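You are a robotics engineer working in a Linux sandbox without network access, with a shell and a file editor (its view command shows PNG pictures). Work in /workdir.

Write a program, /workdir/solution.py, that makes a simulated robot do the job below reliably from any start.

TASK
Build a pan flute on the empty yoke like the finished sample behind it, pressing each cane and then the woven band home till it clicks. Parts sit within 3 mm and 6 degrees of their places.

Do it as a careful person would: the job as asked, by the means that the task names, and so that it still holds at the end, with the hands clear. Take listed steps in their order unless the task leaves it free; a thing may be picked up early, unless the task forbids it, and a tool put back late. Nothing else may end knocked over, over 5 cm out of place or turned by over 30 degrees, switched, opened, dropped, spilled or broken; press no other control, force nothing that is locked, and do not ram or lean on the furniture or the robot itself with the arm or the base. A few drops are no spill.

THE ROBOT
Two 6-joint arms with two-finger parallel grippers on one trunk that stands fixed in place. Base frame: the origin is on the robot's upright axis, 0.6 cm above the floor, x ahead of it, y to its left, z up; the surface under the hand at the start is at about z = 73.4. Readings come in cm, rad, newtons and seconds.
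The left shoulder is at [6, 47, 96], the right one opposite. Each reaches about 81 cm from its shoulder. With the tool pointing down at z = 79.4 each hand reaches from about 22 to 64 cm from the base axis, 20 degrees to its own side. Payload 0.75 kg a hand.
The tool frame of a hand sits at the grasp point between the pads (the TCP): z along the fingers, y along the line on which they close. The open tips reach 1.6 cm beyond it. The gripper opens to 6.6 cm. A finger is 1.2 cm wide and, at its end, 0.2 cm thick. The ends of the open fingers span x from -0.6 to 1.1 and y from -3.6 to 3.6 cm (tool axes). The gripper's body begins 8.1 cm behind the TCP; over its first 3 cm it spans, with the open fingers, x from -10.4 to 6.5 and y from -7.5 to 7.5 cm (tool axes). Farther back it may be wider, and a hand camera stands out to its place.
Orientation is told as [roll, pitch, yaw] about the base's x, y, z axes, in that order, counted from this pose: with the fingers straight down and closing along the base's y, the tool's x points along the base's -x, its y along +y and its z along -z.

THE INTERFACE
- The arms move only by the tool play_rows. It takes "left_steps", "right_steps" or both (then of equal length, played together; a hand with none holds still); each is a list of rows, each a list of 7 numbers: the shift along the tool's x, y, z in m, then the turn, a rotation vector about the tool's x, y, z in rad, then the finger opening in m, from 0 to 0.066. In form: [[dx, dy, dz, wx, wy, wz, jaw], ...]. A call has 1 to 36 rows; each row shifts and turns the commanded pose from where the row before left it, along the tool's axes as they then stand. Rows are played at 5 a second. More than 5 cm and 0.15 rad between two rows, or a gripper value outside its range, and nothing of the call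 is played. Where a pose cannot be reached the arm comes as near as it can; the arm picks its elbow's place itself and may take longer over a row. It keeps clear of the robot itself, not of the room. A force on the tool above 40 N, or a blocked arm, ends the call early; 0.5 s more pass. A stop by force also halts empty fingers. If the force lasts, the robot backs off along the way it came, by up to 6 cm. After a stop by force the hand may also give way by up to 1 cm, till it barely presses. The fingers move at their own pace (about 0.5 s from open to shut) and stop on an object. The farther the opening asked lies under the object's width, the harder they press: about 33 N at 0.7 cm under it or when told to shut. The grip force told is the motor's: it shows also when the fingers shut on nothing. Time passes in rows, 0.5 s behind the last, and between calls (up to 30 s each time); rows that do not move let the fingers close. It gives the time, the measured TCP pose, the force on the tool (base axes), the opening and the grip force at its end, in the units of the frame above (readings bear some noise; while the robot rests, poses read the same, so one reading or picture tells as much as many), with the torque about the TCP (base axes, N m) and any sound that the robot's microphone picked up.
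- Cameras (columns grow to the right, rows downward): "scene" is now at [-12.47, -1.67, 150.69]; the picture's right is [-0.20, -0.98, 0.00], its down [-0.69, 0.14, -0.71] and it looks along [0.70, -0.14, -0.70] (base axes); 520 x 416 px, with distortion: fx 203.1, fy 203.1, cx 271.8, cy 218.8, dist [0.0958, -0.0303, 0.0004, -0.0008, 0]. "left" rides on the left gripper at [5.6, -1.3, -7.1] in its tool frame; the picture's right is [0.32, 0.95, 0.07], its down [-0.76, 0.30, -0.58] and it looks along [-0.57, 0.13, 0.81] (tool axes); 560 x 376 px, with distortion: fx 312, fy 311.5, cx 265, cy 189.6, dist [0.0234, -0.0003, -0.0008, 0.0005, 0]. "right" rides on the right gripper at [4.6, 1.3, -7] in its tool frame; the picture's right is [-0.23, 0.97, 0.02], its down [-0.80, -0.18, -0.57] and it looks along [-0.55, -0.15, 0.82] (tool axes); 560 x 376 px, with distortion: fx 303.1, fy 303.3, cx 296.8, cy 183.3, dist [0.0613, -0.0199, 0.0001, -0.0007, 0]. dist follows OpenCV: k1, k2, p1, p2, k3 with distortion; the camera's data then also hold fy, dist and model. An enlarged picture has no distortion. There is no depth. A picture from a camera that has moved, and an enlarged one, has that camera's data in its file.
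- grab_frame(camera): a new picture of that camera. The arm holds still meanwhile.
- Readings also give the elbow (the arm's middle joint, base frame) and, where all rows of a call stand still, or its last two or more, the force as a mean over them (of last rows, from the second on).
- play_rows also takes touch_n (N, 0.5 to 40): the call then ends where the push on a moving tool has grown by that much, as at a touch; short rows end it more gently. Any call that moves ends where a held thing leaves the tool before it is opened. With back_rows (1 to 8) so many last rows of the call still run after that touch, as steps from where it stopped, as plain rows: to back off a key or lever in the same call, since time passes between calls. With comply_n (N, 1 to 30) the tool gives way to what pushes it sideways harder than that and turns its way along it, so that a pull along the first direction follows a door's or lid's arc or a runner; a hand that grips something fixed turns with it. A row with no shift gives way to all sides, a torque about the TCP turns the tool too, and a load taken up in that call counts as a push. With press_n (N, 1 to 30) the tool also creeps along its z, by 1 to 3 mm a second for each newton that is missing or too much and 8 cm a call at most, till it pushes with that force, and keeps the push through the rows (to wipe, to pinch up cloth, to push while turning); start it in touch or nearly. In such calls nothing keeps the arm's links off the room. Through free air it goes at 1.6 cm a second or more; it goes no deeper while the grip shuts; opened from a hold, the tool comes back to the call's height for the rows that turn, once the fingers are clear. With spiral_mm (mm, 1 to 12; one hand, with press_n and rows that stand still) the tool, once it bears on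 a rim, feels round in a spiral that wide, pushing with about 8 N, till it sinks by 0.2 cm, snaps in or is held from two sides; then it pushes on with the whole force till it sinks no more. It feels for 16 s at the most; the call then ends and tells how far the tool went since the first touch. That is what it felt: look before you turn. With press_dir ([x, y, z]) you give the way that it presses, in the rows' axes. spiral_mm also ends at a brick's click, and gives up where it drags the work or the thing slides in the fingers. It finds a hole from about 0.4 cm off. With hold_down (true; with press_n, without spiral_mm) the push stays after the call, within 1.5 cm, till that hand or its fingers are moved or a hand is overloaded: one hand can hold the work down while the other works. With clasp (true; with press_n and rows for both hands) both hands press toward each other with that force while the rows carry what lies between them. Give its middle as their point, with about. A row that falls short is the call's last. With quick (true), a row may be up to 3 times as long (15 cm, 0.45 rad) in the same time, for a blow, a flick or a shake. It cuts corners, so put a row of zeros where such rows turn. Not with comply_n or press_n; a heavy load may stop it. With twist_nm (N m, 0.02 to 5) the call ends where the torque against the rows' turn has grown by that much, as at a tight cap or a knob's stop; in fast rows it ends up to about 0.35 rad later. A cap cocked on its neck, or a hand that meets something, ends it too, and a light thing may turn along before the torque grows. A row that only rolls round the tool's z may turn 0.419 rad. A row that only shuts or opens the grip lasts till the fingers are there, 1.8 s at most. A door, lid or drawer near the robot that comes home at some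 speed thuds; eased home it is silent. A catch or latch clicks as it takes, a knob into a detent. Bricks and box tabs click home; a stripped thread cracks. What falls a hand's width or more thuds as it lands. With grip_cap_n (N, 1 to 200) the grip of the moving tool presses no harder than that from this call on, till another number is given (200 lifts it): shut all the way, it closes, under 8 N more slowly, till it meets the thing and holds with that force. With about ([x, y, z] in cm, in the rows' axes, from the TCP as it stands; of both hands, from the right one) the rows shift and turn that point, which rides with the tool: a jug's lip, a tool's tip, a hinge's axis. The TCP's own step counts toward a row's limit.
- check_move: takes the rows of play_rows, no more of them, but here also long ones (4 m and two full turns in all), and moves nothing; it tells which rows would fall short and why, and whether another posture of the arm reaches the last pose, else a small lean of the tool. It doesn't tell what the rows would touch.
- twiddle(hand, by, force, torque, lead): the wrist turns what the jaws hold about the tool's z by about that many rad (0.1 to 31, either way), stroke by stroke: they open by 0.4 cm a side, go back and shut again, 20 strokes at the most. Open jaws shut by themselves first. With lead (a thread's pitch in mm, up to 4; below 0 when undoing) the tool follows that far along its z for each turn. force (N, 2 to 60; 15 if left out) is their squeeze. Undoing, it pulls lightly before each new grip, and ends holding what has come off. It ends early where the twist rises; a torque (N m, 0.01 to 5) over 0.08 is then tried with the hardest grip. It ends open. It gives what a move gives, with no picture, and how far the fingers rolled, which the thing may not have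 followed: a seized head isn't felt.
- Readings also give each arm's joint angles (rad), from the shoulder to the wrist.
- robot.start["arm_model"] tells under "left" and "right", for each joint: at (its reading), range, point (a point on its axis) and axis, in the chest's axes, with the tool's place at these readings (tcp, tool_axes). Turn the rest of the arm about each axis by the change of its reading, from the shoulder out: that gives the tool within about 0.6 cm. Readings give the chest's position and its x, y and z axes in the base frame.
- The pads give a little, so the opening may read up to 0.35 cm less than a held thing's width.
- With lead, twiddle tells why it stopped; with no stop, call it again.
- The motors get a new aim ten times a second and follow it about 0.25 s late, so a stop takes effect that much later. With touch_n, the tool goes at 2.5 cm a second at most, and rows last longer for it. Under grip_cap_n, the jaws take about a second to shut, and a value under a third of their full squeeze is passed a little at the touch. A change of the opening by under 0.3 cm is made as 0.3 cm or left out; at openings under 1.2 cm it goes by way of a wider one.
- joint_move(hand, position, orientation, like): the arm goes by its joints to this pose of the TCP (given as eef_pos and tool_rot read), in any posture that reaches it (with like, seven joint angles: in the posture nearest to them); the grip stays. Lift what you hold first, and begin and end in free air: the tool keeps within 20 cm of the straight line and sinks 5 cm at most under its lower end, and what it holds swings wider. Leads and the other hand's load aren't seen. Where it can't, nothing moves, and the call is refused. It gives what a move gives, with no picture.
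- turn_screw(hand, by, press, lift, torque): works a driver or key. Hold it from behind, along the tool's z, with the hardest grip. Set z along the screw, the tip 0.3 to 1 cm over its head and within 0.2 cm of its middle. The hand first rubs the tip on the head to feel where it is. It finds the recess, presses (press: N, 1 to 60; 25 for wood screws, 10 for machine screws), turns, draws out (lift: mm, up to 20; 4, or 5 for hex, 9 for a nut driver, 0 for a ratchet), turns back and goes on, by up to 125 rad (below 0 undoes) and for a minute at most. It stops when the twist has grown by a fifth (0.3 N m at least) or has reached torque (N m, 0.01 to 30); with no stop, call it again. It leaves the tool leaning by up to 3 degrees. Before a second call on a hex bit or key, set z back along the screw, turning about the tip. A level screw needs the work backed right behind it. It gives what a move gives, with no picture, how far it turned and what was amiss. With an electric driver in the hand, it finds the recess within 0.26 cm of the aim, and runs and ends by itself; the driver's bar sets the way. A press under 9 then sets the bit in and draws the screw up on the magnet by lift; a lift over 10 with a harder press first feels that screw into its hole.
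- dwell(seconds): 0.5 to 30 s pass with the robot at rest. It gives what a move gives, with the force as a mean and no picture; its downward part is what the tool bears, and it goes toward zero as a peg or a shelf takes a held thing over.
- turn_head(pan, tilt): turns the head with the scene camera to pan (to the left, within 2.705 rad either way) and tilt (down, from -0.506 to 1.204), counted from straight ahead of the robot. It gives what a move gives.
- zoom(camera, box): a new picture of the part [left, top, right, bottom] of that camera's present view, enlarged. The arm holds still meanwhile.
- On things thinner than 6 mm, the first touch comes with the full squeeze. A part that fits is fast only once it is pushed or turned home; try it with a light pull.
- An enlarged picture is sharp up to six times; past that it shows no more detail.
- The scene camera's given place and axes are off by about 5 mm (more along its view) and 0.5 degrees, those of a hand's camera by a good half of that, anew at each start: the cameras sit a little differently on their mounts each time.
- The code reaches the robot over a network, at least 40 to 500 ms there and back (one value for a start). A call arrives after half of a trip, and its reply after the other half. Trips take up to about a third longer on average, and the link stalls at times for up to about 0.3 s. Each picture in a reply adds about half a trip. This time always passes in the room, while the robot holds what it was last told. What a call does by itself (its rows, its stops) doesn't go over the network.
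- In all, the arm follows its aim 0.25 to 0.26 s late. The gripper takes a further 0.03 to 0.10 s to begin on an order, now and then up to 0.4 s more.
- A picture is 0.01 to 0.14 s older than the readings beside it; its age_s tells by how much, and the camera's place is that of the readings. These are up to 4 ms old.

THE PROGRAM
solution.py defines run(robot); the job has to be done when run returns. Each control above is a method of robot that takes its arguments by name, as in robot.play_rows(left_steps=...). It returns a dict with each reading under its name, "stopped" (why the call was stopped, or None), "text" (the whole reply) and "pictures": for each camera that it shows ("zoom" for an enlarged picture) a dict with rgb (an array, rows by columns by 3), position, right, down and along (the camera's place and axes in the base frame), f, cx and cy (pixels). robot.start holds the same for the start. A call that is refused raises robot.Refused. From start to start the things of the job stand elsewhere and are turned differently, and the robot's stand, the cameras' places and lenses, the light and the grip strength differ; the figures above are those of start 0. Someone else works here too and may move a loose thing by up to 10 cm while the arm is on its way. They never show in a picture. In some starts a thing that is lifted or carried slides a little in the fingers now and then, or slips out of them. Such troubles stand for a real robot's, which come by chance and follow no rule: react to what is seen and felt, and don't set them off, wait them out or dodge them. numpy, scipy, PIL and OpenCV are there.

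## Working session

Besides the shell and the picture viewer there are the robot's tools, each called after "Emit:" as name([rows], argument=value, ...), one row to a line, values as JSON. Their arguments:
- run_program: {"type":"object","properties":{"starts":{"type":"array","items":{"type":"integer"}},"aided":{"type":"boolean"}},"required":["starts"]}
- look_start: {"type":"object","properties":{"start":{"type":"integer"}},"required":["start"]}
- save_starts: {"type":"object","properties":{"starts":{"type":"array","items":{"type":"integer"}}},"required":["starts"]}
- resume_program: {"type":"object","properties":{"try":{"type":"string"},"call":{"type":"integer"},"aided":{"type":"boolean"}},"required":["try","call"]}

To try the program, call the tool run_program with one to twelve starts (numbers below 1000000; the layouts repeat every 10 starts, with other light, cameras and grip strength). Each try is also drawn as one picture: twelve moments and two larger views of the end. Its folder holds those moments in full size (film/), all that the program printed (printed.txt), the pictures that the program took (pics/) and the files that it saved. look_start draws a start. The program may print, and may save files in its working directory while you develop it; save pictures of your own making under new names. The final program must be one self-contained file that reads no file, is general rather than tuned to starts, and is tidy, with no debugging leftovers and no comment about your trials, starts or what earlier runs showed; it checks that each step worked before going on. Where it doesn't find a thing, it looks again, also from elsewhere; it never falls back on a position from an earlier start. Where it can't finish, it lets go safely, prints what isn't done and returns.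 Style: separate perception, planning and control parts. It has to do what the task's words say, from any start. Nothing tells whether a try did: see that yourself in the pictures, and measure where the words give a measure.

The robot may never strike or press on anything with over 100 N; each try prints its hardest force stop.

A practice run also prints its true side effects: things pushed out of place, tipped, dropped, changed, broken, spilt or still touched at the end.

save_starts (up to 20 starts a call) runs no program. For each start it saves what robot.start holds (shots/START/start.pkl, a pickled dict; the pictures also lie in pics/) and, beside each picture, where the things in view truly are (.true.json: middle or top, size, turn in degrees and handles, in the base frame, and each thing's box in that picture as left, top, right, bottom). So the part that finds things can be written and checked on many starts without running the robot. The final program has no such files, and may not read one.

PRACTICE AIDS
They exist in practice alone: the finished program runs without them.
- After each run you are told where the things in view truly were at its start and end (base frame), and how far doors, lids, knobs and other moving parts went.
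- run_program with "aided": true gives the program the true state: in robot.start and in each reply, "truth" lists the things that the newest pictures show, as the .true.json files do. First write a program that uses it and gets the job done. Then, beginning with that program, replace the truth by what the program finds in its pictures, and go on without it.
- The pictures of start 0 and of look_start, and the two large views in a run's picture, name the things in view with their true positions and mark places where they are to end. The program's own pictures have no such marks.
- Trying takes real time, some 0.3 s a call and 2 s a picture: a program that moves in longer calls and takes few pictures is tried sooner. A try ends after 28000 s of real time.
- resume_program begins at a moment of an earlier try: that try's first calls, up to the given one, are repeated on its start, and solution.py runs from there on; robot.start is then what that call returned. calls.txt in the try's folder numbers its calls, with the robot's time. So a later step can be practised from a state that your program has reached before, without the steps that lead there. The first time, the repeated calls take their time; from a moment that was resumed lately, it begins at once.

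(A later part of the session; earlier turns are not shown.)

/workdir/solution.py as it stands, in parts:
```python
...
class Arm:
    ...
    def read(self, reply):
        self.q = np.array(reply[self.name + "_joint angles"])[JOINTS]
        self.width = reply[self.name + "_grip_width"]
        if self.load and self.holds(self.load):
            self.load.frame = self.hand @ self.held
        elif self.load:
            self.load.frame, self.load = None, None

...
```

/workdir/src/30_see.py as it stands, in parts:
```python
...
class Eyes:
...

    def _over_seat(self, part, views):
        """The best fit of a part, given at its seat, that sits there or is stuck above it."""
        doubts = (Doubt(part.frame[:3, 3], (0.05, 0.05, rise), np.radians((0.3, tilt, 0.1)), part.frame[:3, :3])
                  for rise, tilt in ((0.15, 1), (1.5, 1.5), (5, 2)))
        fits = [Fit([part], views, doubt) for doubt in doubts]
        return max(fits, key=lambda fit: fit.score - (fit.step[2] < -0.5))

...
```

```bash
cd /workdir && cat src/70_job.py
```

```text
# ======================================================================================
# Control: the job
# ======================================================================================

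ATTEMPTS = 7


class Job:
    """The arm nearer the yoke builds. The other passes it the far parts and lends its camera."""

    def __init__(self, robot):
        self.link = Link(robot)
        self.bench = Bench(self.link.chest)
        self.arms = [Arm(self.link, name) for name in ("left", "right")]
        self.eyes, self.planner = Eyes(self.link, self.bench, self.arms), Planner(self.bench, self.arms)
        self.builder = self.helper = self.post = None

    def build(self):
        self.persist(self.survey)
        for arm in self.arms:
            self.persist(self.calibrate, arm)
        for part in self.bench.canes[::-self.builder.side] + [self.bench.band]:
            self.persist(self.mount, part)

    def persist(self, step, *arguments):
        """Does a step, and after a mishap recovers and does it anew."""
        for attempt in range(1, ATTEMPTS + 1):
            try:
                if attempt > 1:
                    self.recover()
                return step(*arguments)
            except Trouble as trouble:
                if attempt == ATTEMPTS:
                    raise
                print(f"Trying again, as {trouble}.")

    def recover(self):
        """Parks the arms, and forgets the places of the parts that are no longer seen there."""
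        self.park()
        if self.bench.yoke:
            self.eyes.find_yoke()
        for part in self.bench.loose():
            if part.frame is not None:
                self.eyes.find_again(part, self.eyes.from_head)

    def park(self):
        """Empties the hands and takes the arms to rest."""
        for arm in sorted(self.arms, key=lambda arm: arm.load is not None):
            arm.relax()
            if arm.load and not self.bench.bears(arm.load):
                self.back_off(arm, Z)
                self.put(arm, self.planner.set_aside(arm))
            else:
                self.release(arm)
        for arm in self.arms:
            arm.error = np.eye(4)
            self.travel(arm, arm.rest)
            arm.reset_aim()

    # ---- Getting to know the bench and the arms

    def survey(self):
        for arm in self.arms:
            arm.follow([arm.q - (0, 0.1, 0, 0, 0, 0), arm.rest])
            arm.reset_aim()
            self.eyes.mount_camera(arm)
        pans = [0.0, 0.3, -0.3]
        while not self.eyes.find_fixtures():
            if not pans:
                raise Trouble("the yoke and its two racks were not found")
            self.eyes.turn_head(pans.pop(), 0.9)
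        self.eyes.find_racked(self.bench.canes, self.eyes.from_head)
        self.eyes.find_on_table(self.bench.band, self.eyes.from_head)
        self.builder, self.helper = sorted(
            self.arms, key=lambda arm: np.linalg.norm(arm.linkage.shoulder - self.bench.yoke.middle))

    def calibrate(self, arm):
        """Learns the errors of the arm's readings from four views of the fixtures."""
        views = 0
        for q in self.planner.outlooks(arm):
            self.travel(arm, q)
            if self.eyes.find_hand(arm, tries=25000 // (1 + views))[1]:
                arm.linkage.learn(arm.q, arm.hand)
                arm.error, views = np.eye(4), views + 1
            if views == 4:
                break
        if views < 2:
            raise Trouble(f"the {arm.name} camera does not make out the fixtures")
        self.travel(arm, arm.rest)

    def looks(self):
        """Ways to look over the bench: from the head, then from each hand in several postures."""
        yield self.eyes.from_head
        for arm in (self.builder, self.helper):
            arm.jaw = OPEN
            for q in self.planner.outlooks(arm):
                self.travel(arm, q)
                if self.eyes.find_hand(arm)[1]:
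                    yield functools.partial(self.eyes.from_hand, arm)
            self.travel(arm, arm.rest)

    def locate(self, part):
        if part.frame is None and not any(self.eyes.find_lost(part, look) for look in self.looks()):
            raise Trouble(f"the {part.name} was not found")

    # ---- Moving, taking and letting go

    def travel(self, arm, goal, onward=()):
        """Takes the arm to a posture. The other goes to rest if it is in the way of that or of the onward poses."""
        postures = [goal, *map(arm.posture, onward)]
        if any(q is None for q in postures):
            raise Trouble(f"the {arm.name} arm cannot reach there")
        other = self.arms[arm is self.arms[0]]
        room = min(self.planner.clearance(arm, q, arm.width, other.bodies(), arm.load, ground=False) for q in postures)
        route = self.planner.route(arm, goal) if room > 2.5 else None
        if route is None and np.abs(other.q - other.rest).max() > 0.1:
            self.travel(other, other.rest)
            route = self.planner.route(arm, goal)
        if route is None:
            raise Trouble(f"there is no clear way for the {arm.name} arm")
        arm.follow(route)

    def back_off(self, arm, way):
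        hand = self.planner.way_out(arm, arm.hand, way)
        if not np.allclose(hand, arm.hand):
            arm.slide(hand)

    def pick(self, arm, part, hand):
        hold = inverse(part.frame) @ hand
        arm.jaw, arm.error = opening(part, part.frame), np.eye(4)
        self.travel(arm, arm.posture(hand @ pose(-STAND_OFF * Z)), [hand, raised(hand, LIFT)])
        self.eyes.sight(arm, part)
        arm.settle(part.frame @ hold)
        arm.grip(0.0)
        if not arm.holds(part):
            raise Trouble(f"the grip missed the {part.name}")
        arm.load, arm.held = part, inverse(arm.hand) @ part.frame
        arm.lift()
        arm.error = np.eye(4)

    def release(self, arm):
        arm.load = None
        arm.grip(arm.width + RELEASE_ROOM + 0.15)
        self.back_off(arm, -arm.hand[:3, 2])

    def bring(self, arm, goal, shift, watcher=None):
        """Carries the load to the goal shifted so, and sees that it can still go there. Gives the goal as turned."""
        part = arm.load
        goal = self.planner.placing(arm, part, goal, inverse(arm.held), arm.q)[1]
        if goal is None:
            raise Trouble(f"the {part.name} cannot be placed by this grip")
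        self.travel(arm, arm.posture(pose(shift) @ goal @ inverse(arm.held)))
        if watcher:
            self.post_helper()
        self.eyes.watch(arm, watcher, carried=True)
        if self.planner.rate(arm, [raised(goal, 1.0) @ inverse(arm.held)], arm.width, [part]) < -0.7:
            raise Trouble(f"the {part.name} has slid too far in the grip")
        return goal

    def put(self, arm, spot):
        """Lowers the load onto the table in short steps, till the hand falls behind them."""
        hand = self.bring(arm, spot, 2.5 * Z) @ inverse(arm.held)
        for height in np.arange(0.6, -1.6, -0.3):
            arm.slide(raised(hand, height))
            if height < 0.5 and arm.hand[2, 3] - hand[2, 3] - height > 0.22:
                return self.release(arm)
        raise Trouble("the table was not felt")

    def fetch(self, part):
        """Gets the part into the builder's hand, by way of the table if need be."""
        band = self.bench.band
        for _ in range(3):
            rating, hand = self.planner.transfer(self.builder, part, part.frame, self.bench.seat(part))
            better, relay = self.planner.relay(self.builder, part) if rating < 0.35 else (0, None)
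            if hand is not None and better < rating + 0.1:
                return self.pick(self.builder, part, hand)
            if relay is None and band.distance(part.spine()[0]).min() < 4:
                relay = self.planner.relay(self.builder, band)[1]
            if relay is None:
                break
            arm, thing, hand, spot = relay
            self.pick(arm, thing, hand)
            self.put(arm, spot)
        raise Trouble(f"no way was found to take the {part.name}")

    # ---- Building

    def post_helper(self):
        """Brings the helper's camera to where it watches the yoke."""
        if self.post is None or np.abs(self.helper.q - self.post).max() > 0.01:
            self.helper.jaw, self.helper.error = OPEN, np.eye(4)
            self.travel(self.helper, self.planner.viewpoint(self.helper, self.bench.yoke.middle + 6 * Z))
            self.eyes.find_hand(self.helper, but=[self.builder.load])
            self.post = self.helper.q

    def guide(self, frame, pace):
        """Slides the builder's load to that pose, and looks where it has got to."""
        self.builder.slide(frame @ inverse(self.builder.held), pace)
        self.builder.steady()
        self.eyes.watch(self.builder, self.helper)

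    def enter(self, cane, seat):
        """Dips the leaning cane's rim into its hole, draws it against the wall and rights it there."""
        arm, axes = self.builder, self.bench.yoke.frame[:3, :3]
        mouth, low = raised(seat, YOKE_TOP - CANE_SEAT), axes @ unit(np.array([-0.5 * arm.side, -1, 0]))

        def leaning(lean, shift, height):
            tilt = turn_about(mouth[:3, 3], spin(np.cross(Z, low) * lean * DEG))
            return pose(shift * low + height * Z) @ tilt @ mouth

        for height in (1.3, 0.9, 0.5):
            self.guide(leaning(9, -0.15, height), height)
            if np.linalg.norm((cane.frame - leaning(9, -0.15, 0))[:2, 3]) < 0.22:
                break
        for _ in range(3):
            arm.slide(leaning(9, -0.15, -0.2) @ inverse(arm.held), 0.4)
            if cane.frame[2, 3] - mouth[2, 3] < 0.15:
                break
        path = [arm.line_to(leaning(*stage) @ inverse(arm.held))[-1]
                for stage in ((9, 0.3, -0.3), (4, 0.2, -0.6), (0, 0, -0.9))]
        arm.follow(path[:1], 0.2)
        arm.follow(path[1:], 0.8)
        self.eyes.watch(arm, self.helper)
        return (inverse(mouth) @ cane.frame)[2, 3] < -0.3

    def insert(self, cane, clicks):
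        arm = self.builder
        above = (COLLAR_LOW + 3.2) * Z - 1.2 * arm.side * self.bench.yoke.axis
        seat = self.bring(arm, self.bench.seat(cane), above, self.helper)
        for _ in range(4):
            if self.enter(cane, seat):
                break
            arm.relax()
            self.guide(pose(above) @ seat, 1.2)
        else:
            raise Trouble(f"the {cane.name} does not go into its hole")
        arm.slide(raised(seat, 0.2) @ inverse(arm.held), 0.5)
        if self.bench.gap(cane) < 0.7:
            arm.press(clicks, 1.0, 21)

    def dip(self, band, goal, hole):
        """Lowers the band past this pose, and tells whether that hole has got beneath it."""
        self.guide(raised(goal, -1.1), 0.3)
        return carry(band.frame - goal, hole * X)[2] < -0.5

    def pass_over(self, band, seat):
        """Lines the band up over the longest cane and lowers it, trying a little to each side if it catches."""
        for aside in 0.1 * np.array([0 * X, 0 * X, 0 * X, Y, -Y, X, -X]):
            goal = seat @ pose(aside + CANE_TOPS[0] * Z)
            for height in (1.1, 0.9, 0.8, 0.7, 0.7):
                miss = carry(band.frame - goal, HOLES[0] * X)
                if np.hypot(*miss[:2]) < 0.13 and miss[2] < 1.5:
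                    break
                self.guide(raised(goal, height), 0.5)
            if self.dip(band, goal, HOLES[0]):
                return
        raise Trouble("the band does not go over the longest cane")

    def thread(self, band, clicks):
        arm = self.builder
        seat = self.bring(arm, self.bench.seat(band), OVER_CANES * Z, self.helper)
        self.pass_over(band, seat)
        if not any(self.dip(band, raised(seat, CANE_TOPS[1]), HOLES[1]) for _ in range(3)):
            raise Trouble("the band does not go over the second cane")
        for height in np.linspace(self.bench.gap(band), 0.1, 6)[1:]:
            arm.slide(raised(seat, height) @ inverse(arm.held), 0.3)
            if self.bench.gap(band) > height + 0.9:
                break
        if self.bench.gap(band) < 1.8:
            arm.press(clicks, self.bench.gap(band) + 0.7, 21)
        else:  # it has wedged: levelled again, it slides down when it is let go
            arm.relax()
            arm.slide(raised(arm.hand, 1.0), 0.3)

    def push_home(self, part, clicks):
        """Presses on top of a part with the fingertips."""
        jaw, room = (ASTRIDE, 1.5) if part is self.bench.band else (0.0, 0.0)
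        for arm in (self.builder, self.helper):
            hand = self.planner.pressing(arm, part, jaw + room)[1]
            if hand is not None:
                break
        else:
            return
        hold, clear = inverse(part.frame) @ hand, self.planner.way_out(arm, raised(hand, 2.5), -hand[:3, 2])
        arm.grip(jaw + room)
        self.travel(arm, arm.posture(clear), [hand])
        self.eyes.sight(arm, part)
        arm.settle(raised(part.frame @ hold, 0.6))
        arm.jaw = jaw
        arm.slide(raised(part.frame @ hold, -0.1), 0.2)
        arm.press(clicks, self.bench.gap(part) + 0.9, 33)
        arm.relax()
        arm.jaw = jaw + room
        arm.slide(clear)

    def mount(self, part):
        clicks = len(self.bench.seated) + 1
        for loose in self.bench.loose():
            self.locate(loose)
        if not self.bench.engaged(part):
            self.fetch(part)
            self.link.clicks = min(self.link.clicks, clicks - 1)
            (self.thread if part is self.bench.band else self.insert)(part, clicks)
            self.builder.relax()
            self.release(self.builder)
        self.secure(part, clicks)
        part.frame = self.bench.seat(part)
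        self.bench.seated.append(part)

    def secure(self, part, clicks):
        """Presses on the part, and after a pop on the others too, till no click is missing."""
        for suspect in [part, part] + (self.bench.seated[::-1] if self.link.pops else []):
            if self.link.clicks < clicks:
                self.post_helper()
                self.eyes.inspect(suspect, self.helper)
                self.push_home(suspect, clicks)
        self.post_helper()
        if not self.eyes.inspect(part, self.helper) or self.link.clicks < clicks:
            raise Trouble(f"the {part.name} is not home")


def run(robot):
    job = Job(robot)
    for stage in (job.build, job.park):
        try:
            stage()
        except Trouble as trouble:
            print(f"Giving up, as {trouble}.")
    missing = ", ".join(part.name for part in job.bench.loose())
    print(f"Not pressed home: {missing}." if missing else "The pan flute is built.")
```

```bash
cd /workdir && cat src/40_kin.py src/50_plan.py
```

```text
# ======================================================================================
# Planning: the arms' kinematics
# ======================================================================================

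JOINTS = [0, 1, 3, 4, 5, 6]  # the third of the seven readings is a fixed joint
TOOL_DOWN = np.diag([-1.0, 1.0, -1.0])


def turn_onto(axis, a, b):
    """The angle about the axis that takes a toward b."""
    return np.arctan2(axis @ np.cross(a, b), a @ b - (a @ axis) * (b @ axis))


class Linkage:
    """One arm: waist, shoulder, elbow and a wrist whose three axes meet in a point.

    flaws: the errors of the six joints' zeros, then the shift and the turn of the arm's foot.
    """

    def __init__(self, model, chest):
        self.flaws, self.foot = np.zeros(12), np.eye(4)
        self.flaw_spread = np.diag(np.repeat((0.012, 0.04, 0.8, 0.006), 3) ** 2)
        self.limits = np.array(model["range"])[JOINTS]
        self.points = carry(chest, np.array(model["point"])[JOINTS])
        self.axes = unit(np.array(model["axis"])[JOINTS]) @ chest[:3, :3].T
        self.tool = chest @ pose(model["tcp"], spin(spin_of(np.transpose(model["tool_axes"]))))
        self.tool, self.points, self.axes = self.links(-np.array(model["at"])[JOINTS])
        self.shoulder = self.points[1]

    def links(self, q):
        """The tool's pose, and a point on each joint's axis and its direction."""
        motion, points, axes = self.foot, [], []
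        for point, axis, turn in zip(self.points, self.axes, spin(self.axes * (q + self.flaws[:6])[:, None])):
            points.append(carry(motion, point))
            axes.append(motion[:3, :3] @ axis)
            motion = motion @ turn_about(point, turn)
        return motion @ self.tool, np.array(points), np.array(axes)

    def forward(self, q):
        return self.links(q)[0]

    def jacobian(self, q):
        tool, points, axes = self.links(q)
        return np.vstack([np.cross(axes, tool[:3, 3] - points).T, axes.T])

    def posture(self, tool):
        """The joint angles for this pose with the elbow up and the wrist bent forward, or None."""
        axes, upper, fore = self.axes, self.points[2] - self.shoulder, self.points[4] - self.points[2]
        motion = inverse(self.foot) @ tool @ inverse(self.tool)
        wrist = carry(motion, self.points[4]) - self.shoulder
        lengths = np.linalg.norm([upper, fore], axis=1)
        cosine = (wrist @ wrist - lengths @ lengths) / (2 * lengths.prod())
        if abs(cosine) >= 1:
            return None
        waist = turn_onto(axes[0], X, wrist)
        elbow = turn_onto(axes[2], fore, upper) + np.arccos(cosine)
        lift = turn_onto(axes[1], upper + spin(axes[2] * elbow) @ fore, spin(-axes[0] * waist) @ wrist)
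        first, second, third = spin(axes[:3] * [[waist], [lift], [elbow]])
        rest = (first @ second @ third).T @ motion[:3, :3]
        roll = turn_onto(axes[3], np.cross(axes[4], self.tool[:3, 2]), rest @ self.tool[:3, 2])
        rest = spin(-axes[3] * roll) @ rest
        bend = turn_onto(axes[4], axes[5], rest @ axes[5])
        twist = turn_onto(axes[5], axes[4], spin(-axes[4] * bend) @ rest @ axes[4])
        q = np.array([waist, lift, elbow, roll, bend, twist]) - self.flaws[:6]
        if self.leeway(q) <= 0:
            return None
        return q + np.linalg.solve(self.jacobian(q), offset(self.forward(q), tool))

    def leeway(self, q):
        """How far the posture is from a joint's stop, a straight elbow or a straight wrist."""
        return min((q - self.limits[:, 0]).min(), (self.limits[:, 1] - q).min(),
                   q[2] - 0.38, q[4] - 0.15)

    def _flaw_rates(self, q):
        lever = np.eye(6)
        lever[:3, 3:] = skew(self.shoulder - self.forward(q)[:3, 3])
        return np.hstack([self.jacobian(q), lever])

    def doubt(self, q):
        """How far the tool may be from where this model puts it."""
        doubt, rates = Doubt(self.forward(q)[:3, 3], 0.18, 0.4 * DEG), self._flaw_rates(q)
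        doubt.spread += rates @ self.flaw_spread @ rates.T
        return doubt

    def learn(self, q, tool):
        """A Kalman update of the flaws by where the tool was seen in this posture."""
        rates = self._flaw_rates(q)
        gain = self.flaw_spread @ rates.T @ np.linalg.inv(self.doubt(q).spread)
        self.flaws += gain @ offset(self.forward(q), tool)
        self.flaw_spread -= gain @ rates @ self.flaw_spread
        self.foot = pose(self.flaws[6:9]) @ turn_about(self.shoulder, spin(self.flaws[9:]))


# ======================================================================================
# Planning: grips, viewpoints and routes
# ======================================================================================

STAND_OFF, LIFT, AMPLE = 5.0, 4.5, 4.0
RELEASE_ROOM = 0.7
OVER_CANES = CANE_TOPS[0] + 2.5  # how high over its seat the band arrives
ASTRIDE = 2.1  # an opening that passes the canes and still meets the band


def hold_at(point, lean, heading=0.0, pinch=PINCH):
    """A hand that pinches the point with level jaws, leaning back from upright, its camera below."""
    return pose(point, spin(heading * Z) @ spin(-lean * Y) @ TOOL_DOWN) @ pose(-pinch)


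def opening(part, frame):
    """How far the jaws open to take a part that rests so. A lying cane leaves them less room."""
    return girth(part) + (1.3 if lies(frame) else 2.0)


class Planner:
    """Chooses poses by a rating that is 1 with ample room and 0 at a touch or a joint's stop."""

    def __init__(self, bench, arms):
        self.bench, self.arms = bench, arms

    def clearance(self, arm, q, jaw, things, load=None, ground=True):
        """The least gap from the arm in this posture to the things, the table and the deck."""
        tool, joints, _ = arm.linkage.links(q)
        hand = Body(arm.shape(jaw), tool @ arm.error)
        balls = [(carry(hand.frame, hand.shape.points), 0.04 * np.linalg.norm(hand.shape.points - TIP, axis=1)),
                 (np.linspace(joints[2], joints[4], 9), 4.5)]
        if load:
            balls.append(load.at(hand.frame @ arm.held).spine())
        points = np.vstack([centres for centres, _ in balls])
        radii = np.concatenate([np.broadcast_to(radius, len(centres)) for centres, radius in balls])
        heights = np.minimum(points[:, 2] - self.bench.table, self.bench.deck.distance(points) - 1)
        gap = (heights - radii).min() if ground else AMPLE
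        for body in things:
            size = np.linalg.norm(body.shape.high - body.shape.low) / 2
            near = np.linalg.norm(points - body.middle, axis=1) < size + radii + min(gap, AMPLE)
            if near.any():
                spine, radius = body.spine()
                gap = min(gap, (body.distance(points[near]) - radii[near]).min())
                if radius < 1.2:
                    gap = min(gap, hand.distance(spine).min() - radius + 0.2)
        return min(gap, AMPLE)

    def rate(self, arm, hands, jaw, but=(), floor=0.0):
        """The worst rating of these poses of the hand; it gives up once that is under the floor."""
        postures, rating = [], 1.0
        for hand in hands:
            postures.append(arm.posture(hand))
            rating = -1.0 if postures[-1] is None else min(rating, arm.linkage.leeway(postures[-1]) / 0.35)
            if rating <= floor:
                return rating
        for q in postures:
            rating = min(rating, self.clearance(arm, q, jaw, self.bench.things(but)) / 0.8)
            if rating <= floor:
                break
        return rating

    @staticmethod
    def hidden(part, eye, screens):
        """The share of the part that the screens hide from the eye."""
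        points = carry(part.frame, part.shape.outline(carry(inverse(part.frame), eye))[0][::9])
        return np.any([screen.hides(points, eye) for screen in screens], axis=0).mean()

    def turns(self, part, frame):
        """The poses of a part that cannot be told from this one."""
        if part is self.bench.band:
            return [frame]
        if lies(frame):
            across = unit(np.cross(Z, frame[:3, 2]))
            axes = np.column_stack([np.cross(across, frame[:3, 2]), across, frame[:3, 2]])
            turns = sorted(range(-30, 31, 10), key=abs)
        else:
            axes, turns = align(Z, frame[:3, 2]) @ self.bench.yoke.frame[:3, :3], range(0, 360, 10)
        return [pose(frame[:3, 3], axes @ spin(turn * DEG * Z)) for turn in turns]

    def holds(self, part, frame):
        """Poses of a hand on the part that rests so, in the part's frame, the most favoured first."""
        if part is self.bench.band:
            return [hold_at((side * x, 0, 1.15), lean * DEG, (side > 0) * np.pi, PINCH + 0.15 * Z)
                    for leans in ((35, 42, 25, 47, 5), (55,))
                    for x in (3.0, 5.0, 7.0, 8.5, 0.0) for lean in leans for side in SIDES]
        heights = sorted({min(height, part.shape.length - 1.2) for height in (7.8, 10.5)})
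        if lies(frame):
            return [hold_at(height * Z, lean * DEG, 0, PINCH + 0.3 * Z)
                    for height in heights + [5.5, 2.5, part.shape.length - 0.6, 0.6]
                    for lean in (70, 60, 80, 52, 92, 105, 120, 132, 40, 140)]
        return [hold_at(height * Z, lean * DEG) for height in heights for lean in (60, 70, 50)]

    def taking(self, arm, part, frame, hold):
        """The best pose of the hand to take the part there by this hold, with its rating."""
        best = 0.0, None
        for turned in self.turns(part, frame):
            hand = turned @ hold
            hands = [raised(hand, 0.45), hand @ pose(-STAND_OFF * Z), raised(hand, 5)]
            rating = self.rate(arm, hands, opening(part, frame), [part], best[0])
            if rating > best[0]:
                hidden = self.hidden(part.at(frame), (hands[1] @ arm.camera)[:3, 3], self.bench.things([part]))
                rating *= (1 - 0.03 * np.abs(arm.posture(hands[0])[3])) * (1 - 0.8 * hidden)
                best = max(best, (rating, hand), key=lambda option: option[0])
        return best

    def placing(self, arm, part, frame, hold, start):
        """The best turn of the part to bring it down there from the start posture, with its rating."""
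        best = 0.0, None
        threaded = part is self.bench.band and frame[2, 3] > self.bench.table + YOKE_TOP
        for turned in self.turns(part, frame):
            hand = turned @ hold
            hands = [raised(hand, rise) for rise in ((1, 6, OVER_CANES) if threaded else (0.45, 6))]
            rating = self.rate(arm, hands + [hand @ pose(-3 * Z)], girth(part) + RELEASE_ROOM, [part], best[0])
            if rating > best[0]:
                hidden = self.hidden(part.at(frame), self.bench.head, [Body(arm.shape(girth(part)), hand)])
                rating *= (1 - 0.5 * hidden) * (1 - 0.03 * np.abs(arm.posture(hands[0]) - start).max())
                best = max(best, (rating, turned), key=lambda option: option[0])
        return best

    def transfer(self, arm, part, source, goal, enough=0.6):
        """The hand's pose to take the part at the source so that it can go to the goal, rated."""
        best = 0.0, None
        for hold in self.holds(part, source):
            rating, hand = self.taking(arm, part, source, hold)
            if rating > best[0]:
                rating = min(rating, self.placing(arm, part, goal, hold, arm.posture(raised(hand, 0.45)))[0])
                best = max(best, (rating, hand), key=lambda option: option[0])
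            if best[0] > enough:
                break
        return best

    def pressing(self, arm, part, jaw):
        """The best pose to push a part down, on a cane's top or on the band astride a cane, with its rating."""
        best, axes = (0.0, None), self.bench.yoke.frame[:3, :3]
        spots, step = (HOLES[1:-1], 180) if part is self.bench.band else ((0,), 10)
        high_side = np.clip(80 * part.frame[2, 0], spots[0], spots[-1])
        for x, lean, heading in itertools.product(spots, (45, 60, 30, 70), range(0, 360, step)):
            top = pose(carry(part.frame, (x, 0, part.shape.high[2])), axes)
            hand = top @ hold_at(0, lean * DEG, heading * DEG, TIP)
            hands = [raised(hand, rise) for rise in (0.9, 3.0)]
            rating = self.rate(arm, hands, jaw, floor=best[0])
            if rating > best[0]:
                rating *= (1 - 0.03 * np.abs(arm.posture(hands[0]) - arm.q).max()) * (1 - 0.11 * abs(x - high_side))
                best = max(best, (rating, hand), key=lambda option: option[0])
        return best

    def way_out(self, arm, hand, way):
        """The first pose from this one on along that way in which the load and the shut fingers are clear."""
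        for _ in range(8):
            q, onward = arm.posture(hand), pose(2 * way) @ hand
            if q is None or arm.posture(onward) is None \
                    or self.clearance(arm, q, 0.0, self.bench.things([arm.load]), arm.load) > 0.7:
                break
            hand = onward
        return hand

    def free_spots(self, part):
        """Poses for the part on the bare table before the yoke, where both arms may reach it."""
        stand = self.bench.stand.frame
        if part is self.bench.band:
            rests = [pose(axes=spin(turn * DEG * Z)) for turn in (0, 30, -30, 60, -60, 90, -90)]
        else:
            rests = [np.eye(4)] + [pose(axes=spin(turn * DEG * Z)) @ lying(part) for turn in (-45, -135)]
        for rest, ahead, aside in itertools.product(rests, (-14, -19), (0, 8, -8, 16, -16)):
            spot = part.at(pose(carry(stand, ahead * Y) * (1, 0.4, 1) + aside * Y, stand[:3, :3]) @ rest)
            if min(body.distance(spot.spine()[0]).min() for body in self.bench.things([part])) > 5:
                yield spot.frame

    def set_aside(self, arm):
        """A free spot where the load can be put down by the present grip."""
        for spot in self.free_spots(arm.load):
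            if self.placing(arm, arm.load, spot, inverse(arm.held), arm.q)[0] > 0.1:
                return spot
        raise Trouble(f"there is no place to put the {arm.load.name} down")

    def relay(self, builder, part):
        """An arm, the part, the pose to take it and a spot where the builder can take it in turn."""
        best = 0.0, None
        for spot in self.free_spots(part):
            onward = self.transfer(builder, part, spot, self.bench.seat(part))[0]
            for arm in self.arms if onward > best[0] else ():
                rating, hand = self.transfer(arm, part, part.frame, spot)
                best = max(best, (min(rating, onward), (arm, part, hand, spot)), key=lambda option: option[0])
                if rating > 0.5 and onward > 0.2:
                    return best
        return best

    def outlooks(self, arm):
        """Unlike postures, well above the bench, in which the hand's camera sees the fixtures."""
        stand = self.bench.stand
        for lean, heading, aside in ((10, 10, 20), (20, 60, 10), (50, 75, 10), (45, 5, 15),
                                     (30, 30, 25), (55, 40, 5), (5, 40, 27), (40, 90, 20)):
            target = carry(stand.frame, (-arm.side * aside, 0, 9))
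            camera = hold_at(target, lean * DEG, -arm.side * heading * DEG) @ arm.camera
            for away in range(22, 45, 4):
                q = arm.posture(pose(target - away * camera[:3, 2], camera[:3, :3]) @ inverse(arm.camera))
                if q is not None and arm.linkage.leeway(q) > 0.15 \
                        and self.clearance(arm, q, OPEN, self.bench.things()) >= AMPLE:
                    yield q
                    break

    def viewpoint(self, arm, point):
        """A posture in which the hand's camera sees the point on the yoke from low and aside."""
        best, yoke = (0.0, None), self.bench.yoke
        marks = np.vstack([yoke.spine()[0] + height * Z for height in (0, 7, 14, 17)])
        for aside, away, rise in itertools.product((36, 44, 28), (27, 32, 23), (20, 28)):
            along = yoke.frame[:3, :3] @ spin(-arm.side * aside * DEG * Z) @ spin(-rise * DEG * X) @ Y
            right = unit(np.cross(Z, along))
            camera = pose(point - away * along, np.column_stack([right, np.cross(along, right), along]))
            hand = camera @ inverse(arm.camera)
            q = arm.posture(hand)
            if q is not None:
                rating = min(1.0, arm.linkage.leeway(q) / 0.2, self.clearance(arm, q, OPEN, self.bench.things()) / 3)
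                rating /= 1 + 6 * Body(arm.shape(OPEN), hand).hides(marks, self.bench.head).mean()
                best = max(best, (rating, q), key=lambda option: round(option[0], 1))
        if best[1] is None:
            raise Trouble("there is no place to watch the yoke from")
        return best[1]

    @staticmethod
    def retreats(arm, q):
        """Changes of this posture that draw the hand back along its fingers."""
        postures = [arm.linkage.posture(arm.linkage.forward(q) @ pose(-back * Z)) for back in (5, 10)]
        return [posture - q for posture in postures if posture is not None]

    def route(self, arm, goal):
        """Postures that lead to the goal clear of everything, or None."""
        things = self.bench.things([arm.load])
        things += [body for other in self.arms if other is not arm for body in other.bodies()]

        def gap(q):
            return self.clearance(arm, q, arm.width, things, arm.load)

        ends = [(arm.linkage.forward(q)[:3, 3], gap(q)) for q in (arm.q, goal)]

        def clear(q, margin):
            place = arm.linkage.forward(q)[:3, 3]
            need = min(margin, *(room - 0.5 + margin * np.linalg.norm(place - end) / 12 for end, room in ends))
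            return (q > arm.linkage.limits[:, 0]).all() and gap(q) > need

        lifts = [np.array([0, -up - back, 2 * back, 0, 0, 0]) for up in (0, 0.12, 0.25, 0.45) for back in (0, 0.2)]
        detours = sorted(itertools.product(lifts + self.retreats(arm, arm.q), lifts + self.retreats(arm, goal)),
                         key=lambda pair: np.abs(pair).sum())
        for margin, (first, last) in itertools.product((2.0, 0.8), detours):
            path = [arm.q + first, goal + last, goal]
            if ends[1][1] > 0 and all(clear(q, margin) for q in arm.paced(path, 1 + margin)):
                return path
        return None
```

```bash
cd /workdir && cat src/60_arm.py; cat dev/t_x.py dev/x_conf.py dev/x_body.py; cat /tmp/t10.py; cat dev/t_all.py; cat dev/dbg.py
```

```text
# ======================================================================================
# Control: one arm
# ======================================================================================

class Link:
    """Passes calls on to the robot, and counts the sounds in its replies.

    pops: the parts heard to come off again; clicks: those heard to snap home, less the pops.
    """

    def __init__(self, robot):
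        self.robot, self.start, self.clicks, self.pops = robot, robot.start, 0, 0
        self.chest = pose(self.start["chest position"], np.transpose(self.start["chest axes"]))

    def call(self, control, **arguments):
        try:
            reply = getattr(self.robot, control)(**arguments)
        except self.robot.Refused as refusal:
            raise Trouble(f"{control} was refused: {refusal}") from refusal
        for sounds in re.findall("heard:(.*)", reply["text"]):
            self.clicks += sounds.count("snap") + sounds.count("click") - sounds.count("pop")
            self.pops += sounds.count("pop")
        return reply


class Arm:
    """Drives one soft arm along joint paths and keeps count of its commanded posture, the aim.

    error: the hand's true pose in the frame of the tool as read; held: the load's pose in the hand;
    drag: to which side friction holds each joint back, from -1 to 1.
    """

    STIFFNESS = np.array([60, 240, 230, 75, 80, 15]) * 100.0  # N cm / rad

    def __init__(self, link, name):
        start = link.start
        self.link, self.name, self.side = link, name, 1 if name == "left" else -1
        self.nominal = Linkage(start["arm_model"][name], link.chest)
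        self.linkage = Linkage(start["arm_model"][name], link.chest)
        self.rest = self.linkage.posture(pose(self.linkage.shoulder + (30, 0, 8), TOOL_DOWN))
        self.jaw, self.load, self.held, self.error = OPEN, None, None, np.eye(4)
        self.read(start)
        self.aim, self.drag = self.q + self.sag(self.q), np.zeros(6)
        turn = Rotation.from_euler("xyz", start[name + "_tool_rot"]).as_matrix()
        self.camera = inverse(pose(start[name + "_eef_pos"], turn @ TOOL_DOWN)) @ View(start["pictures"][name]).frame

    @property
    def hand(self):
        return self.linkage.forward(self.q) @ self.error

    def seen_at(self, hand):
        self.error = inverse(self.linkage.forward(self.q)) @ hand

    def posture(self, hand):
        return self.linkage.posture(hand @ inverse(self.error))

    def shape(self, jaw):
        return hand_shape(round(jaw, 1), tuple(carry(self.camera, -1.1 * Z).round(1)))

    def bodies(self):
        joints = self.linkage.links(self.q)[1]
        return [Body(self.shape(self.width), self.hand),
                Body(FOREARM, pose(joints[2], align(Z, joints[4] - joints[2])))]

    def read(self, reply):
        self.q = np.array(reply[self.name + "_joint angles"])[JOINTS]
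        self.width = reply[self.name + "_grip_width"]
        if self.load and self.holds(self.load):
            self.load.frame = self.hand @ self.held
        elif self.load:
            self.load.frame, self.load = None, None

    def holds(self, part):
        return -0.8 < self.width - girth(part) < 0.45

    def sag(self, q):
        """How far the aim has to lie beyond a posture to bear the arm's weight."""
        tool, points, _ = self.linkage.links(q)
        out = unit((points[4] - points[1]) * (1, 1, 0))
        elbow, hand = (points[2] - points[1]) @ out, (0.8 * points[4] + 0.2 * tool[:3, 3] - points[2]) @ out
        return np.array([0, -0.00055 * elbow - 0.00035 * hand, -0.00038 * hand, 0, 0, 0])

    def lag(self, q):
        """How far friction keeps each moving joint behind the aim."""
        return np.array([0.0048, 0.001, 0.003, 0.0025, 0.002, 0.004]) + 0.58 * np.abs(self.sag(q))

    def play(self, aims):
        """Sends the aim through these postures, one to a row."""
        rows, load = [], self.load
        for a, b in itertools.pairwise([self.aim, *aims]):
            between = np.linspace(a, b, int(self.span(a, b) / 4.4) + 2)
            for before, after in itertools.pairwise(map(self.nominal.forward, between)):
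                step = inverse(before) @ after
                rows.append(np.r_[step[:3, 3] / 100, spin_of(step[:3, :3]), self.jaw / 100].tolist())
        self.aim = aims[-1]
        for first in range(0, len(rows), 36):
            reply = self.link.call("play_rows", **{self.name + "_steps": rows[first:first + 36]})
            self.read(reply)
            if reply["stopped"]:
                self.aim, self.drag = self.q + self.sag(self.q), np.zeros(6)
                raise Trouble(f"the {self.name} arm stopped: {reply['stopped']}")
        if self.load is not load:
            raise Trouble(f"the {load.name} slipped out")

    def span(self, a, b):
        """The length of the way between two postures, with turns counted as travel."""
        rates = np.array([self.linkage.jacobian(q) @ (b - a) for q in (a, (a + b) / 2, b)])
        return max(np.linalg.norm(rates[:, :3], axis=1).max(), 30 * np.linalg.norm(rates[:, 3:], axis=1).max(),
                   20 * np.abs(b - a).max(), 1e-6)

    def paced(self, postures, pace):
        """The path from here through these postures, cut into steps that ease in and out."""
        corners = np.array([self.q, *postures])
        marks = np.cumsum([0.0] + [self.span(a, b) for a, b in itertools.pairwise(corners)])
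        count = int(np.ceil(marks[-1] / pace)) + 2
        speeds = np.minimum(np.minimum(np.arange(count), np.arange(count)[::-1]) + 1, 3)
        stops = np.cumsum(speeds) / speeds.sum() * marks[-1]
        return list(np.column_stack([np.interp(stops, marks, joint) for joint in corners.T]))

    def steps(self, postures):
        """Goes through these postures, leading each joint by its sag and its friction."""
        bias, aims = self.aim - self.q - self.sag(self.q) - self.lag(self.q) * self.drag, []
        for before, q in itertools.pairwise([self.q, *postures]):
            self.drag = np.clip(self.drag + (q - before) / 0.001, -1, 1)
            aims.append(q + self.sag(q) + self.lag(q) * self.drag + bias)
        self.play(aims)
        if np.linalg.norm(offset(*map(self.linkage.forward, (self.q, postures[-1])))[:3]) > 4:
            self.reset_aim()
            raise Trouble(f"the {self.name} arm was held back")

    def follow(self, postures, pace=3.5):
        self.steps(self.paced(postures, pace))

    def line_to(self, hand):
        """Postures along the straight way of the hand to this pose."""
        step = inverse(self.hand) @ hand
        shares = np.linspace(0, 1, int(np.linalg.norm(step[:3, 3]) / 1.2) + 2)[1:]
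        postures = [self.posture(self.hand @ pose(share * step[:3, 3], spin(share * spin_of(step[:3, :3]))))
                    for share in shares]
        if postures[-1] is None:
            raise Trouble(f"the {self.name} arm cannot reach there")
        return [q for q in postures if q is not None]

    def slide(self, hand, pace=1.2):
        self.follow(self.line_to(hand), pace)

    def settle(self, hand, within=0.17):
        """Slides to the pose, and again while it is missed."""
        for _ in range(4):
            self.slide(hand)
            if np.linalg.norm((hand - self.hand)[:3, 3]) < within:
                break

    def steady(self):
        """Waits till the joints have stopped creeping."""
        for _ in range(3):
            before = self.q
            self.play([self.aim])
            if np.abs(self.q - before).max() < 0.002:
                break

    def urge(self, hand, push, sways):
        """Bears upward from this pose with that force, and outward with each of the sways in turn."""
        q = self.line_to(hand)[-1]
        out = unit((hand[:3, 3] - self.linkage.shoulder) * (1, 1, 0))
        yields = self.linkage.jacobian(q)[:3] / self.STIFFNESS
        self.play([q + self.sag(q) + (push * Z + sway * out) @ yields for sway in sways])

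    def relax(self):
        self.drag = np.zeros(6)
        self.play(np.linspace(self.aim, self.q + self.sag(self.q), 3)[1:])

    def rises(self, hand):
        """Slides up to the pose, and tells whether the hand got there."""
        self.slide(hand)
        return self.hand[2, 3] > hand[2, 3] - 0.7

    def lift(self):
        """Lifts the load straight up, clear of a rack."""
        start, rest = self.hand, self.load.frame
        if not all(self.rises(raised(start, height)) for height in (1.4, 2.8, LIFT)) and not self.draw_out(start):
            self.held = inverse(self.hand) @ rest
            raise Trouble(f"the {self.load.name} is stuck")

    def draw_out(self, start):
        """Whether a load that sits tight creeps out under a pull that the grip can bear.

        The hand leaps up when the load comes free, but also when the grip slides, so a light lift follows.
        """
        for patience in range(90):
            height = self.hand[2, 3] - start[2, 3]
            self.urge(raised(start, height), 21, np.zeros(min(4 + 3 * patience, 36)))
            if self.hand[2, 3] - start[2, 3] > max(height + 0.6, LIFT - 1.4):
                self.relax()
                if self.rises(raised(self.hand, 1.4)):
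                    slid = max(height - (RACK_TOP - RACK_FLOOR), 0)
                    self.held = inverse(self.hand) @ raised(self.load.frame, -slid)
                    return True
        return False

    def press(self, clicks, travel, most):
        """Pushes straight down, ever harder and at last rocking, till that many clicks are counted."""
        start, sunk, push = self.hand, 0.0, 9
        while self.link.clicks < clicks and sunk < travel and push <= most:
            self.urge(raised(start, -sunk), -push, (0, 0, 0) if push < 17 else (0, 7, 7, -7, -7, 0))
            gain, sunk = start[2, 3] - self.hand[2, 3] - sunk, start[2, 3] - self.hand[2, 3]
            push += 4 * (gain < 0.3)

    def reset_aim(self):
        """Sets the aim anew by the robot's own joint move, which takes an absolute pose."""
        self.aim, self.drag = self.q + self.sag(self.q), np.zeros(6)
        tool = self.nominal.forward(self.aim)
        angles = Rotation.from_matrix(tool[:3, :3] @ TOOL_DOWN).as_euler("xyz")
        self.read(self.link.call("joint_move", hand=self.name, position=tool[:3, 3].tolist(),
                                 orientation=angles.tolist(), like=np.insert(self.aim, 2, 0).tolist()))

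    def grip(self, jaw):
        self.jaw = min(jaw, OPEN)
        self.play([self.aim] * 2)


def run(robot):
    robot=Rec(robot); S=os.getcwd().split('start')[-1].split('_')[0]
    g={}; exec(open('/workdir/dev/x_conf.py').read(),g)
    job=resume(robot,g['SNAP'][int(S)]); b=job.bench
    try: exec(open('/workdir/dev/x_body.py').read(),{**globals(),**locals()})
    except Exception: log(traceback.format_exc()[-900:]); print(traceback.format_exc()[-150:])
SNAP={141:'/workdir/runs/031_start141/snaps/snap_373_band.pkl',142:'/workdir/runs/031_start142/snaps/snap_187_green.pkl'}
for part in [p for p in b.canes[::-job.builder.side]+[b.band] if p not in b.seated][:1]:
    job.persist(job.mount,part)
job.park(); print('mounted',part.name)
# replay all inspects with the new fit
exec(open('/workdir/dev/off.py').read())
def log(*a): pass
d=sys.argv[1]; out=[]
for c,name,ok,z in re.findall(r'\[(\d+)\] +INSPECT (\w+)[ a-z]* (True|False) \[ *\S+ +\S+ +(\S+) *\]',open(f'/workdir/runs/{d}/dbg.txt').read()):
    try: job=replay(d,int(c)-2)
    except IndexError: continue
    job.link.robot.last={}; b=job.bench; p=[x for x in b.canes+[b.band] if x.name.startswith(name)][0]
    try: r=job.eyes.inspect(p,job.helper); g=10*b.gap(p)
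    except Trouble as e: r,g=str(e),0
    out.append('.' if str(r)==ok and abs(g-float(z))<1 else f'{name}:{ok}{z}->{r}{g:.1f}')
print(d,*out)
_run=run; _J=Job.__init__; _M=Job.mount; _T=Trouble.__init__
def _ji(s,r): _J(s,r); JOB[:]=[s]
def _m(s,p): snapshot(s,p.name.split()[0]); return _M(s,p)
def _ti(s,*a): _T(s,*a); log('TROUBLE',*a)
Job.__init__=_ji; Job.mount=_m; Trouble.__init__=_ti
def run(robot):
    try: _run(Rec(robot))
    except SystemExit: pass
    except Exception: log(traceback.format_exc()[-900:]); print(traceback.format_exc()[-200:])
    log('cpu',time.process_time(),'clicks',JOB[0].link.clicks)
# ---- development instrumentation ----
import pickle,time,traceback
np.set_printoptions(precision=2,suppress=True,linewidth=220)
QUIET=False
import os; os.makedirs('snaps',exist_ok=True)
LOGF=open('dbg.txt','w'); NCALL=[0]
def log(*a): print(f'[{NCALL[0]}]',*a,file=LOGF); LOGF.flush()
def extra(r): return ' | '.join(l for l in r['text'].split('\n') if l and not l.startswith(('left','right','chest','head','clock')))
class Rec:
    def __init__(s,robot): s._r=robot; s.start=robot.start; s.Refused=robot.Refused; s.clock=0; s.moved=s.last=robot.start
    def __getattr__(s,n):
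        f=getattr(s._r,n)
        def g(**k):
            r=f(**k); NCALL[0]+=1; s.last=r
            if 'left_force' in r: s.moved=r
            t=r.get('truth') or []
            for x in (t.get('things',t) if isinstance(t,dict) else t): s.__dict__.setdefault('seen',{})[x['name']]=x
            if 'clock' in r: s.clock=r['clock']
            if (n in('play_rows','joint_move','dwell') or 'heard' in r['text']) and extra(r): log('   TEXT',extra(r)[:260])
            return r
        return g
def _draw(fit,k):
    v=fit.views[k]; S=2; im=cv2.resize(np.clip(v.rgb,0,255).astype('u1'),None,fx=S,fy=S,interpolation=cv2.INTER_CUBIC)
    P,T=fit._visible(v,fit.step)
    if len(P)>1:
        px,n,_=fit._linearise(v,P,T,fit.step); o,c=v.edges_near(px,n,1.5)
        for p,oo,cc in zip(px,o,c):
            q=np.rint(((p+.5)*S-.5)*8).astype(int); cv2.circle(im,(int(q[0]),int(q[1])),7,(0,255,0) if cc>0 and abs(oo)<1 else (255,0,255),-1,cv2.LINE_AA,3)
    return im[:,:,::-1]
_F=Fit.__init__; NFIT=[0]
def _init(s,*a,**k):
    import sys
    _F(s,*a,**k); who=sys._getframe(1).f_code.co_name
    if who in('<listcomp>','find_racked','find_fixtures','_fixtures','<genexpr>'): return
    NFIT[0]+=1
    if (not QUIET and who!='_register') or min(s.support)<0.62: log('    fit',NFIT[0],who,s.bodies[0].name,len(s.bodies),'sup',np.array(s.support),s.counts,'step',s.step[:3],s.step[3:]/DEG)
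    if who!='_register' or min(s.support)<0.62:
        for k in range(len(s.views)): cv2.imwrite(f'f{NFIT[0]:04d}_{k}.jpg',_draw(s,k),[cv2.IMWRITE_JPEG_QUALITY,80])
Fit.__init__=_init
def wrap(cls,name,after=None):
    f=getattr(cls,name)
    def g(s,*a,**k):
        if after is None: log('>',name,*[getattr(x,'name','') for x in a],'t=%.0f'%JOB[0].link.robot.clock if JOB else '')
        r=f(s,*a,**k)
        if after: after(s,r,*a,**k)
        return r
    setattr(cls,name,g)
JOB=[]
for _n,_f in list(vars(Job).items()):
    if callable(_f) and not _n.startswith('_') and not isinstance(_f,staticmethod) and _n not in('persist','locate','looks','back_off'): wrap(Job,_n)
def _mv(tag):
    def f(s,r,hand,*a,**k): QUIET or log('  ',tag,s.name,'miss mm',10*(s.hand-hand)[:3,3],'deg',spin_of(s.hand[:3,:3]@hand[:3,:3].T)/DEG,'F',np.round(s.link.robot.moved[s.name+'_force']),'w',s.width)
    return f
wrap(Arm,'slide',_mv('slide')); wrap(Arm,'urge',lambda s,r,h,p,w:_mv(f'urge {p}')(s,r,h))
wrap(Arm,'grip',lambda s,r,j:log('   grip',s.name,round(j,2),'->',s.width,s.link.robot.moved[s.name+'_gripper_force']))
def _w(s,r,arm,watcher=None,*a,**k):
    m=inverse(s.bench.seat(arm.load))@arm.load.frame
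    log('   WATCH mm',10*m[:3,3],'tilt',m[:2,2]/DEG,'yaw %.1f'%(np.arctan2(m[1,0],m[0,0])/DEG),'pinch',carry(inverse(arm.held),PINCH).round(1),'f',NFIT[0])
    if arm.load is s.bench.band and watcher and 'seen' in vars(s.link.robot):
        T=s.link.robot.seen; log('   TRUE',[(k[:8],T[k]['centre'],T[k].get('yaw'),T[k].get('tilt')) for k in T if any(w in k for w in('woven','red','purple'))],'est',arm.load.middle,s.bench.canes[0].middle,s.bench.canes[6].middle)
wrap(Eyes,'watch',_w)
def _t(s,r,arm,part,src,goal,*a,**k):
    if r[1] is None: log('   transfer',arm.name,part.name,'none'); return
    z=r[1][:3,2]; log('   transfer',arm.name,part.name,'%.2f'%r[0],'at',carry(inverse(src)@r[1],PINCH),'lean %.0f az %.0f'%(np.arccos(-z[2])/DEG,np.arctan2(z[1],z[0])/DEG),'q',arm.posture(r[1]))
_PK=Job.pick
def _pk(s,arm,part,hand): _t(s,(0,hand),arm,part,part.frame,None); return _PK(s,arm,part,hand)
Job.pick=_pk
def snapshot(job,name):
    r=job.link.robot
    for v in job.eyes.whole.values(): v.rgb=v.smooth=v.slopes=v.blind=None
    job.link.start=None; job.link.robot=None
    class P(pickle.Pickler):
        def persistent_id(s,o):
            for k,v in SHARED().items():
                if o is v: return k
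    P(open(f'snaps/snap_{NCALL[0]:03d}_{name}.pkl','wb')).dump(job)
    job.link.start=None; job.link.robot=r
    name=='a' or log('SNAP',name)
@functools.cache
def SHARED():
    d={k:v for k,v in globals().items() if isinstance(v,(type,Shape))}; d.update({f'cane{i}':c for i,c in enumerate(CANES)}); return d
def restore(robot,data,n):
    import io
    class U(pickle.Unpickler):
        def persistent_load(s,k): return SHARED()[k]
    job=U(io.BytesIO(data)).load(); NCALL[0]=n
    job.link.start=None; job.link.robot=robot
    JOB[:]=[job]; return job
def resume(robot,pattern):
    import glob,os
    f=glob.glob(pattern.replace('S',os.getcwd().split('start')[-1].split('_')[0]))[0]
    return restore(robot,open(f,'rb').read(),int(f.split('snap_')[1][:3]))
wrap(Eyes,'inspect',lambda s,r,p,w:log('   INSPECT',p.name,r,10*(m:=inverse(s.bench.seat(p))@p.frame)[:3,3],'tilt',m[:2,2]/DEG,'f',NFIT[0],'clicks',s.link.clicks,truth(s.link.robot,p.name.split()[0].replace('band','woven'))))
_P=Arm.press
def _press(s,*a,**k):
    h=s.hand; n=NCALL[0]; r=_P(s,*a,**k); log('   PRESS calls',NCALL[0]-n,'moved',10*(s.hand-h)[:3,3]); return r
Arm.press=_press

wrap(Arm,'play',lambda s,r,*a,**k: JOB and snapshot(JOB[0],'a'))
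def truth(robot,word):
    t=robot.last.get('truth') or []
    t=t.get('things',t) if isinstance(t,dict) else t
    return [(x['centre'],x['tilt'],x['foot_top_z']) for x in t if word in x['name']]
```

```bash
cd /workdir && python3 - <<'E'
p='src/30_see.py'; s=open(p).read()
s=s.replace("    def _over_seat(self, part, views):","    @staticmethod\n    def _over_seat(part, views):")
open(p,'w').write(s)
E
cat src/*.py dev/dbg.py dev/t_x.py > solution.py; cat dev/off.py | head -60; ls runs | tail -30; for r in 031_start140 031_start143; do timeout 250 python3 /tmp/t10.py $r 2>&1 | tail -3 & done; wait
```

```text
import os
os.makedirs('/tmp/off',exist_ok=True); os.chdir('/tmp/off')
exec(open('/workdir/dev/tools.py').read())
exec(open('/workdir/dev/dbg.py').read())
def log(*a): print(*a)
class Fake: clock=0
def load(pattern):
    f=sorted(glob.glob('/workdir/runs/'+pattern))[-1]; return restore(Fake(),open(f,'rb').read(),0)
def replay(run,call):
    d='/workdir/runs/'+run; job=load(f'{run}/snaps/snap_{call:03d}_*.pkl')
    calls=[l for l in open(d+'/calls.txt') if re.match(r'\s*\d+',l)]
    n=sum(('zoom' in l or 'grab_frame' in l) for l in calls if int(re.match(r'\s*(\d+)',l)[1])<=call)
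    fs=sorted((f for f in glob.glob(d+'/pics/*.png') if '/000_' not in f),key=lambda f:int(os.path.basename(f).split('_')[0]))[n:]
    def call_(c,**k): p=loadpic(fs.pop(0)); return {'pictures':{'zoom':p,'left':p,'right':p,'scene':p}}
    job.link.call=call_; return job
027_start4
028_start10
029_start10
030_start120
030_start121
030_start122
030_start123
030_start124
030_start125
030_start126
030_start127
030_start128
030_start129
030_start133
030_start135
031_start124
031_start135
031_start140
031_start141
031_start142
031_start143
031_start144
031_start145
031_start146
031_start147
031_start148
031_start149
037_start142
038_start141
039_start141
031_start143 . . . . . . . .
031_start140 . . . . . . . .
```

Emit:
resume_program(try="031_start141", call=373)

```text
start 141: the program ran to its end; ended at 843 s after 163 calls; force stops 0; side effects: none; picture: runs/040_start141/film.png
truly, at the start (base frame, cm): red-banded cane middle [64.1, -35.3, 82.5], turned -89.0 degrees; orange-banded cane middle [62.9, 16.0, 81.6], turned -89.0 degrees; yellow-banded cane middle [62.6, 26.4, 80.8], turned -89.0 degrees; green-banded cane middle [64.0, -30.1, 80.4], turned -89.0 degrees; teal-banded cane middle [63.0, 10.9, 79.8], turned -89.0 degrees; blue-banded cane middle [62.7, 21.2, 79.2], turned -89.0 degrees; purple-banded cane middle [64.2, -40.5, 78.6], turned -89.0 degrees; woven band middle [51.8, -19.9, 74.6], turned -70.0 degrees; flute yoke middle [62.5, -8.4, 78.5], turned -89.0 degrees
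truly, at the end (base frame, cm): red-banded cane middle [62.3, -2.1, 82.9], turned -89.0 degrees; orange-banded cane middle [62.4, -4.4, 82.0], turned -180.0 degrees; yellow-banded cane middle [62.4, -6.7, 81.2], turned -120.0 degrees; green-banded cane middle [62.4, -8.9, 80.8], turned -84.0 degrees; teal-banded cane middle [62.5, -11.0, 80.2], turned -171.0 degrees; blue-banded cane middle [62.5, -13.1, 79.6], turned -113.0 degrees; purple-banded cane middle [62.6, -15.0, 79.0], turned -68.0 degrees; woven band middle [62.4, -8.4, 80.0], turned -89.0 degrees; flute yoke middle [62.4, -8.4, 78.5], turned -89.0 degrees
Trying again, as the band is not where it was.
Trying again, as the band is not home.
Trying again, as the band is not home.
Trying again, as the band is not home.
Trying again, as the band is not home.
Trying again, as the band is not home.
  r=f(s,*a,**k)
  File "solution.py", line 1766, in secure
    raise Trouble(f"the {part.name} is not home")
<run_path>.Trouble: the band is not home
```

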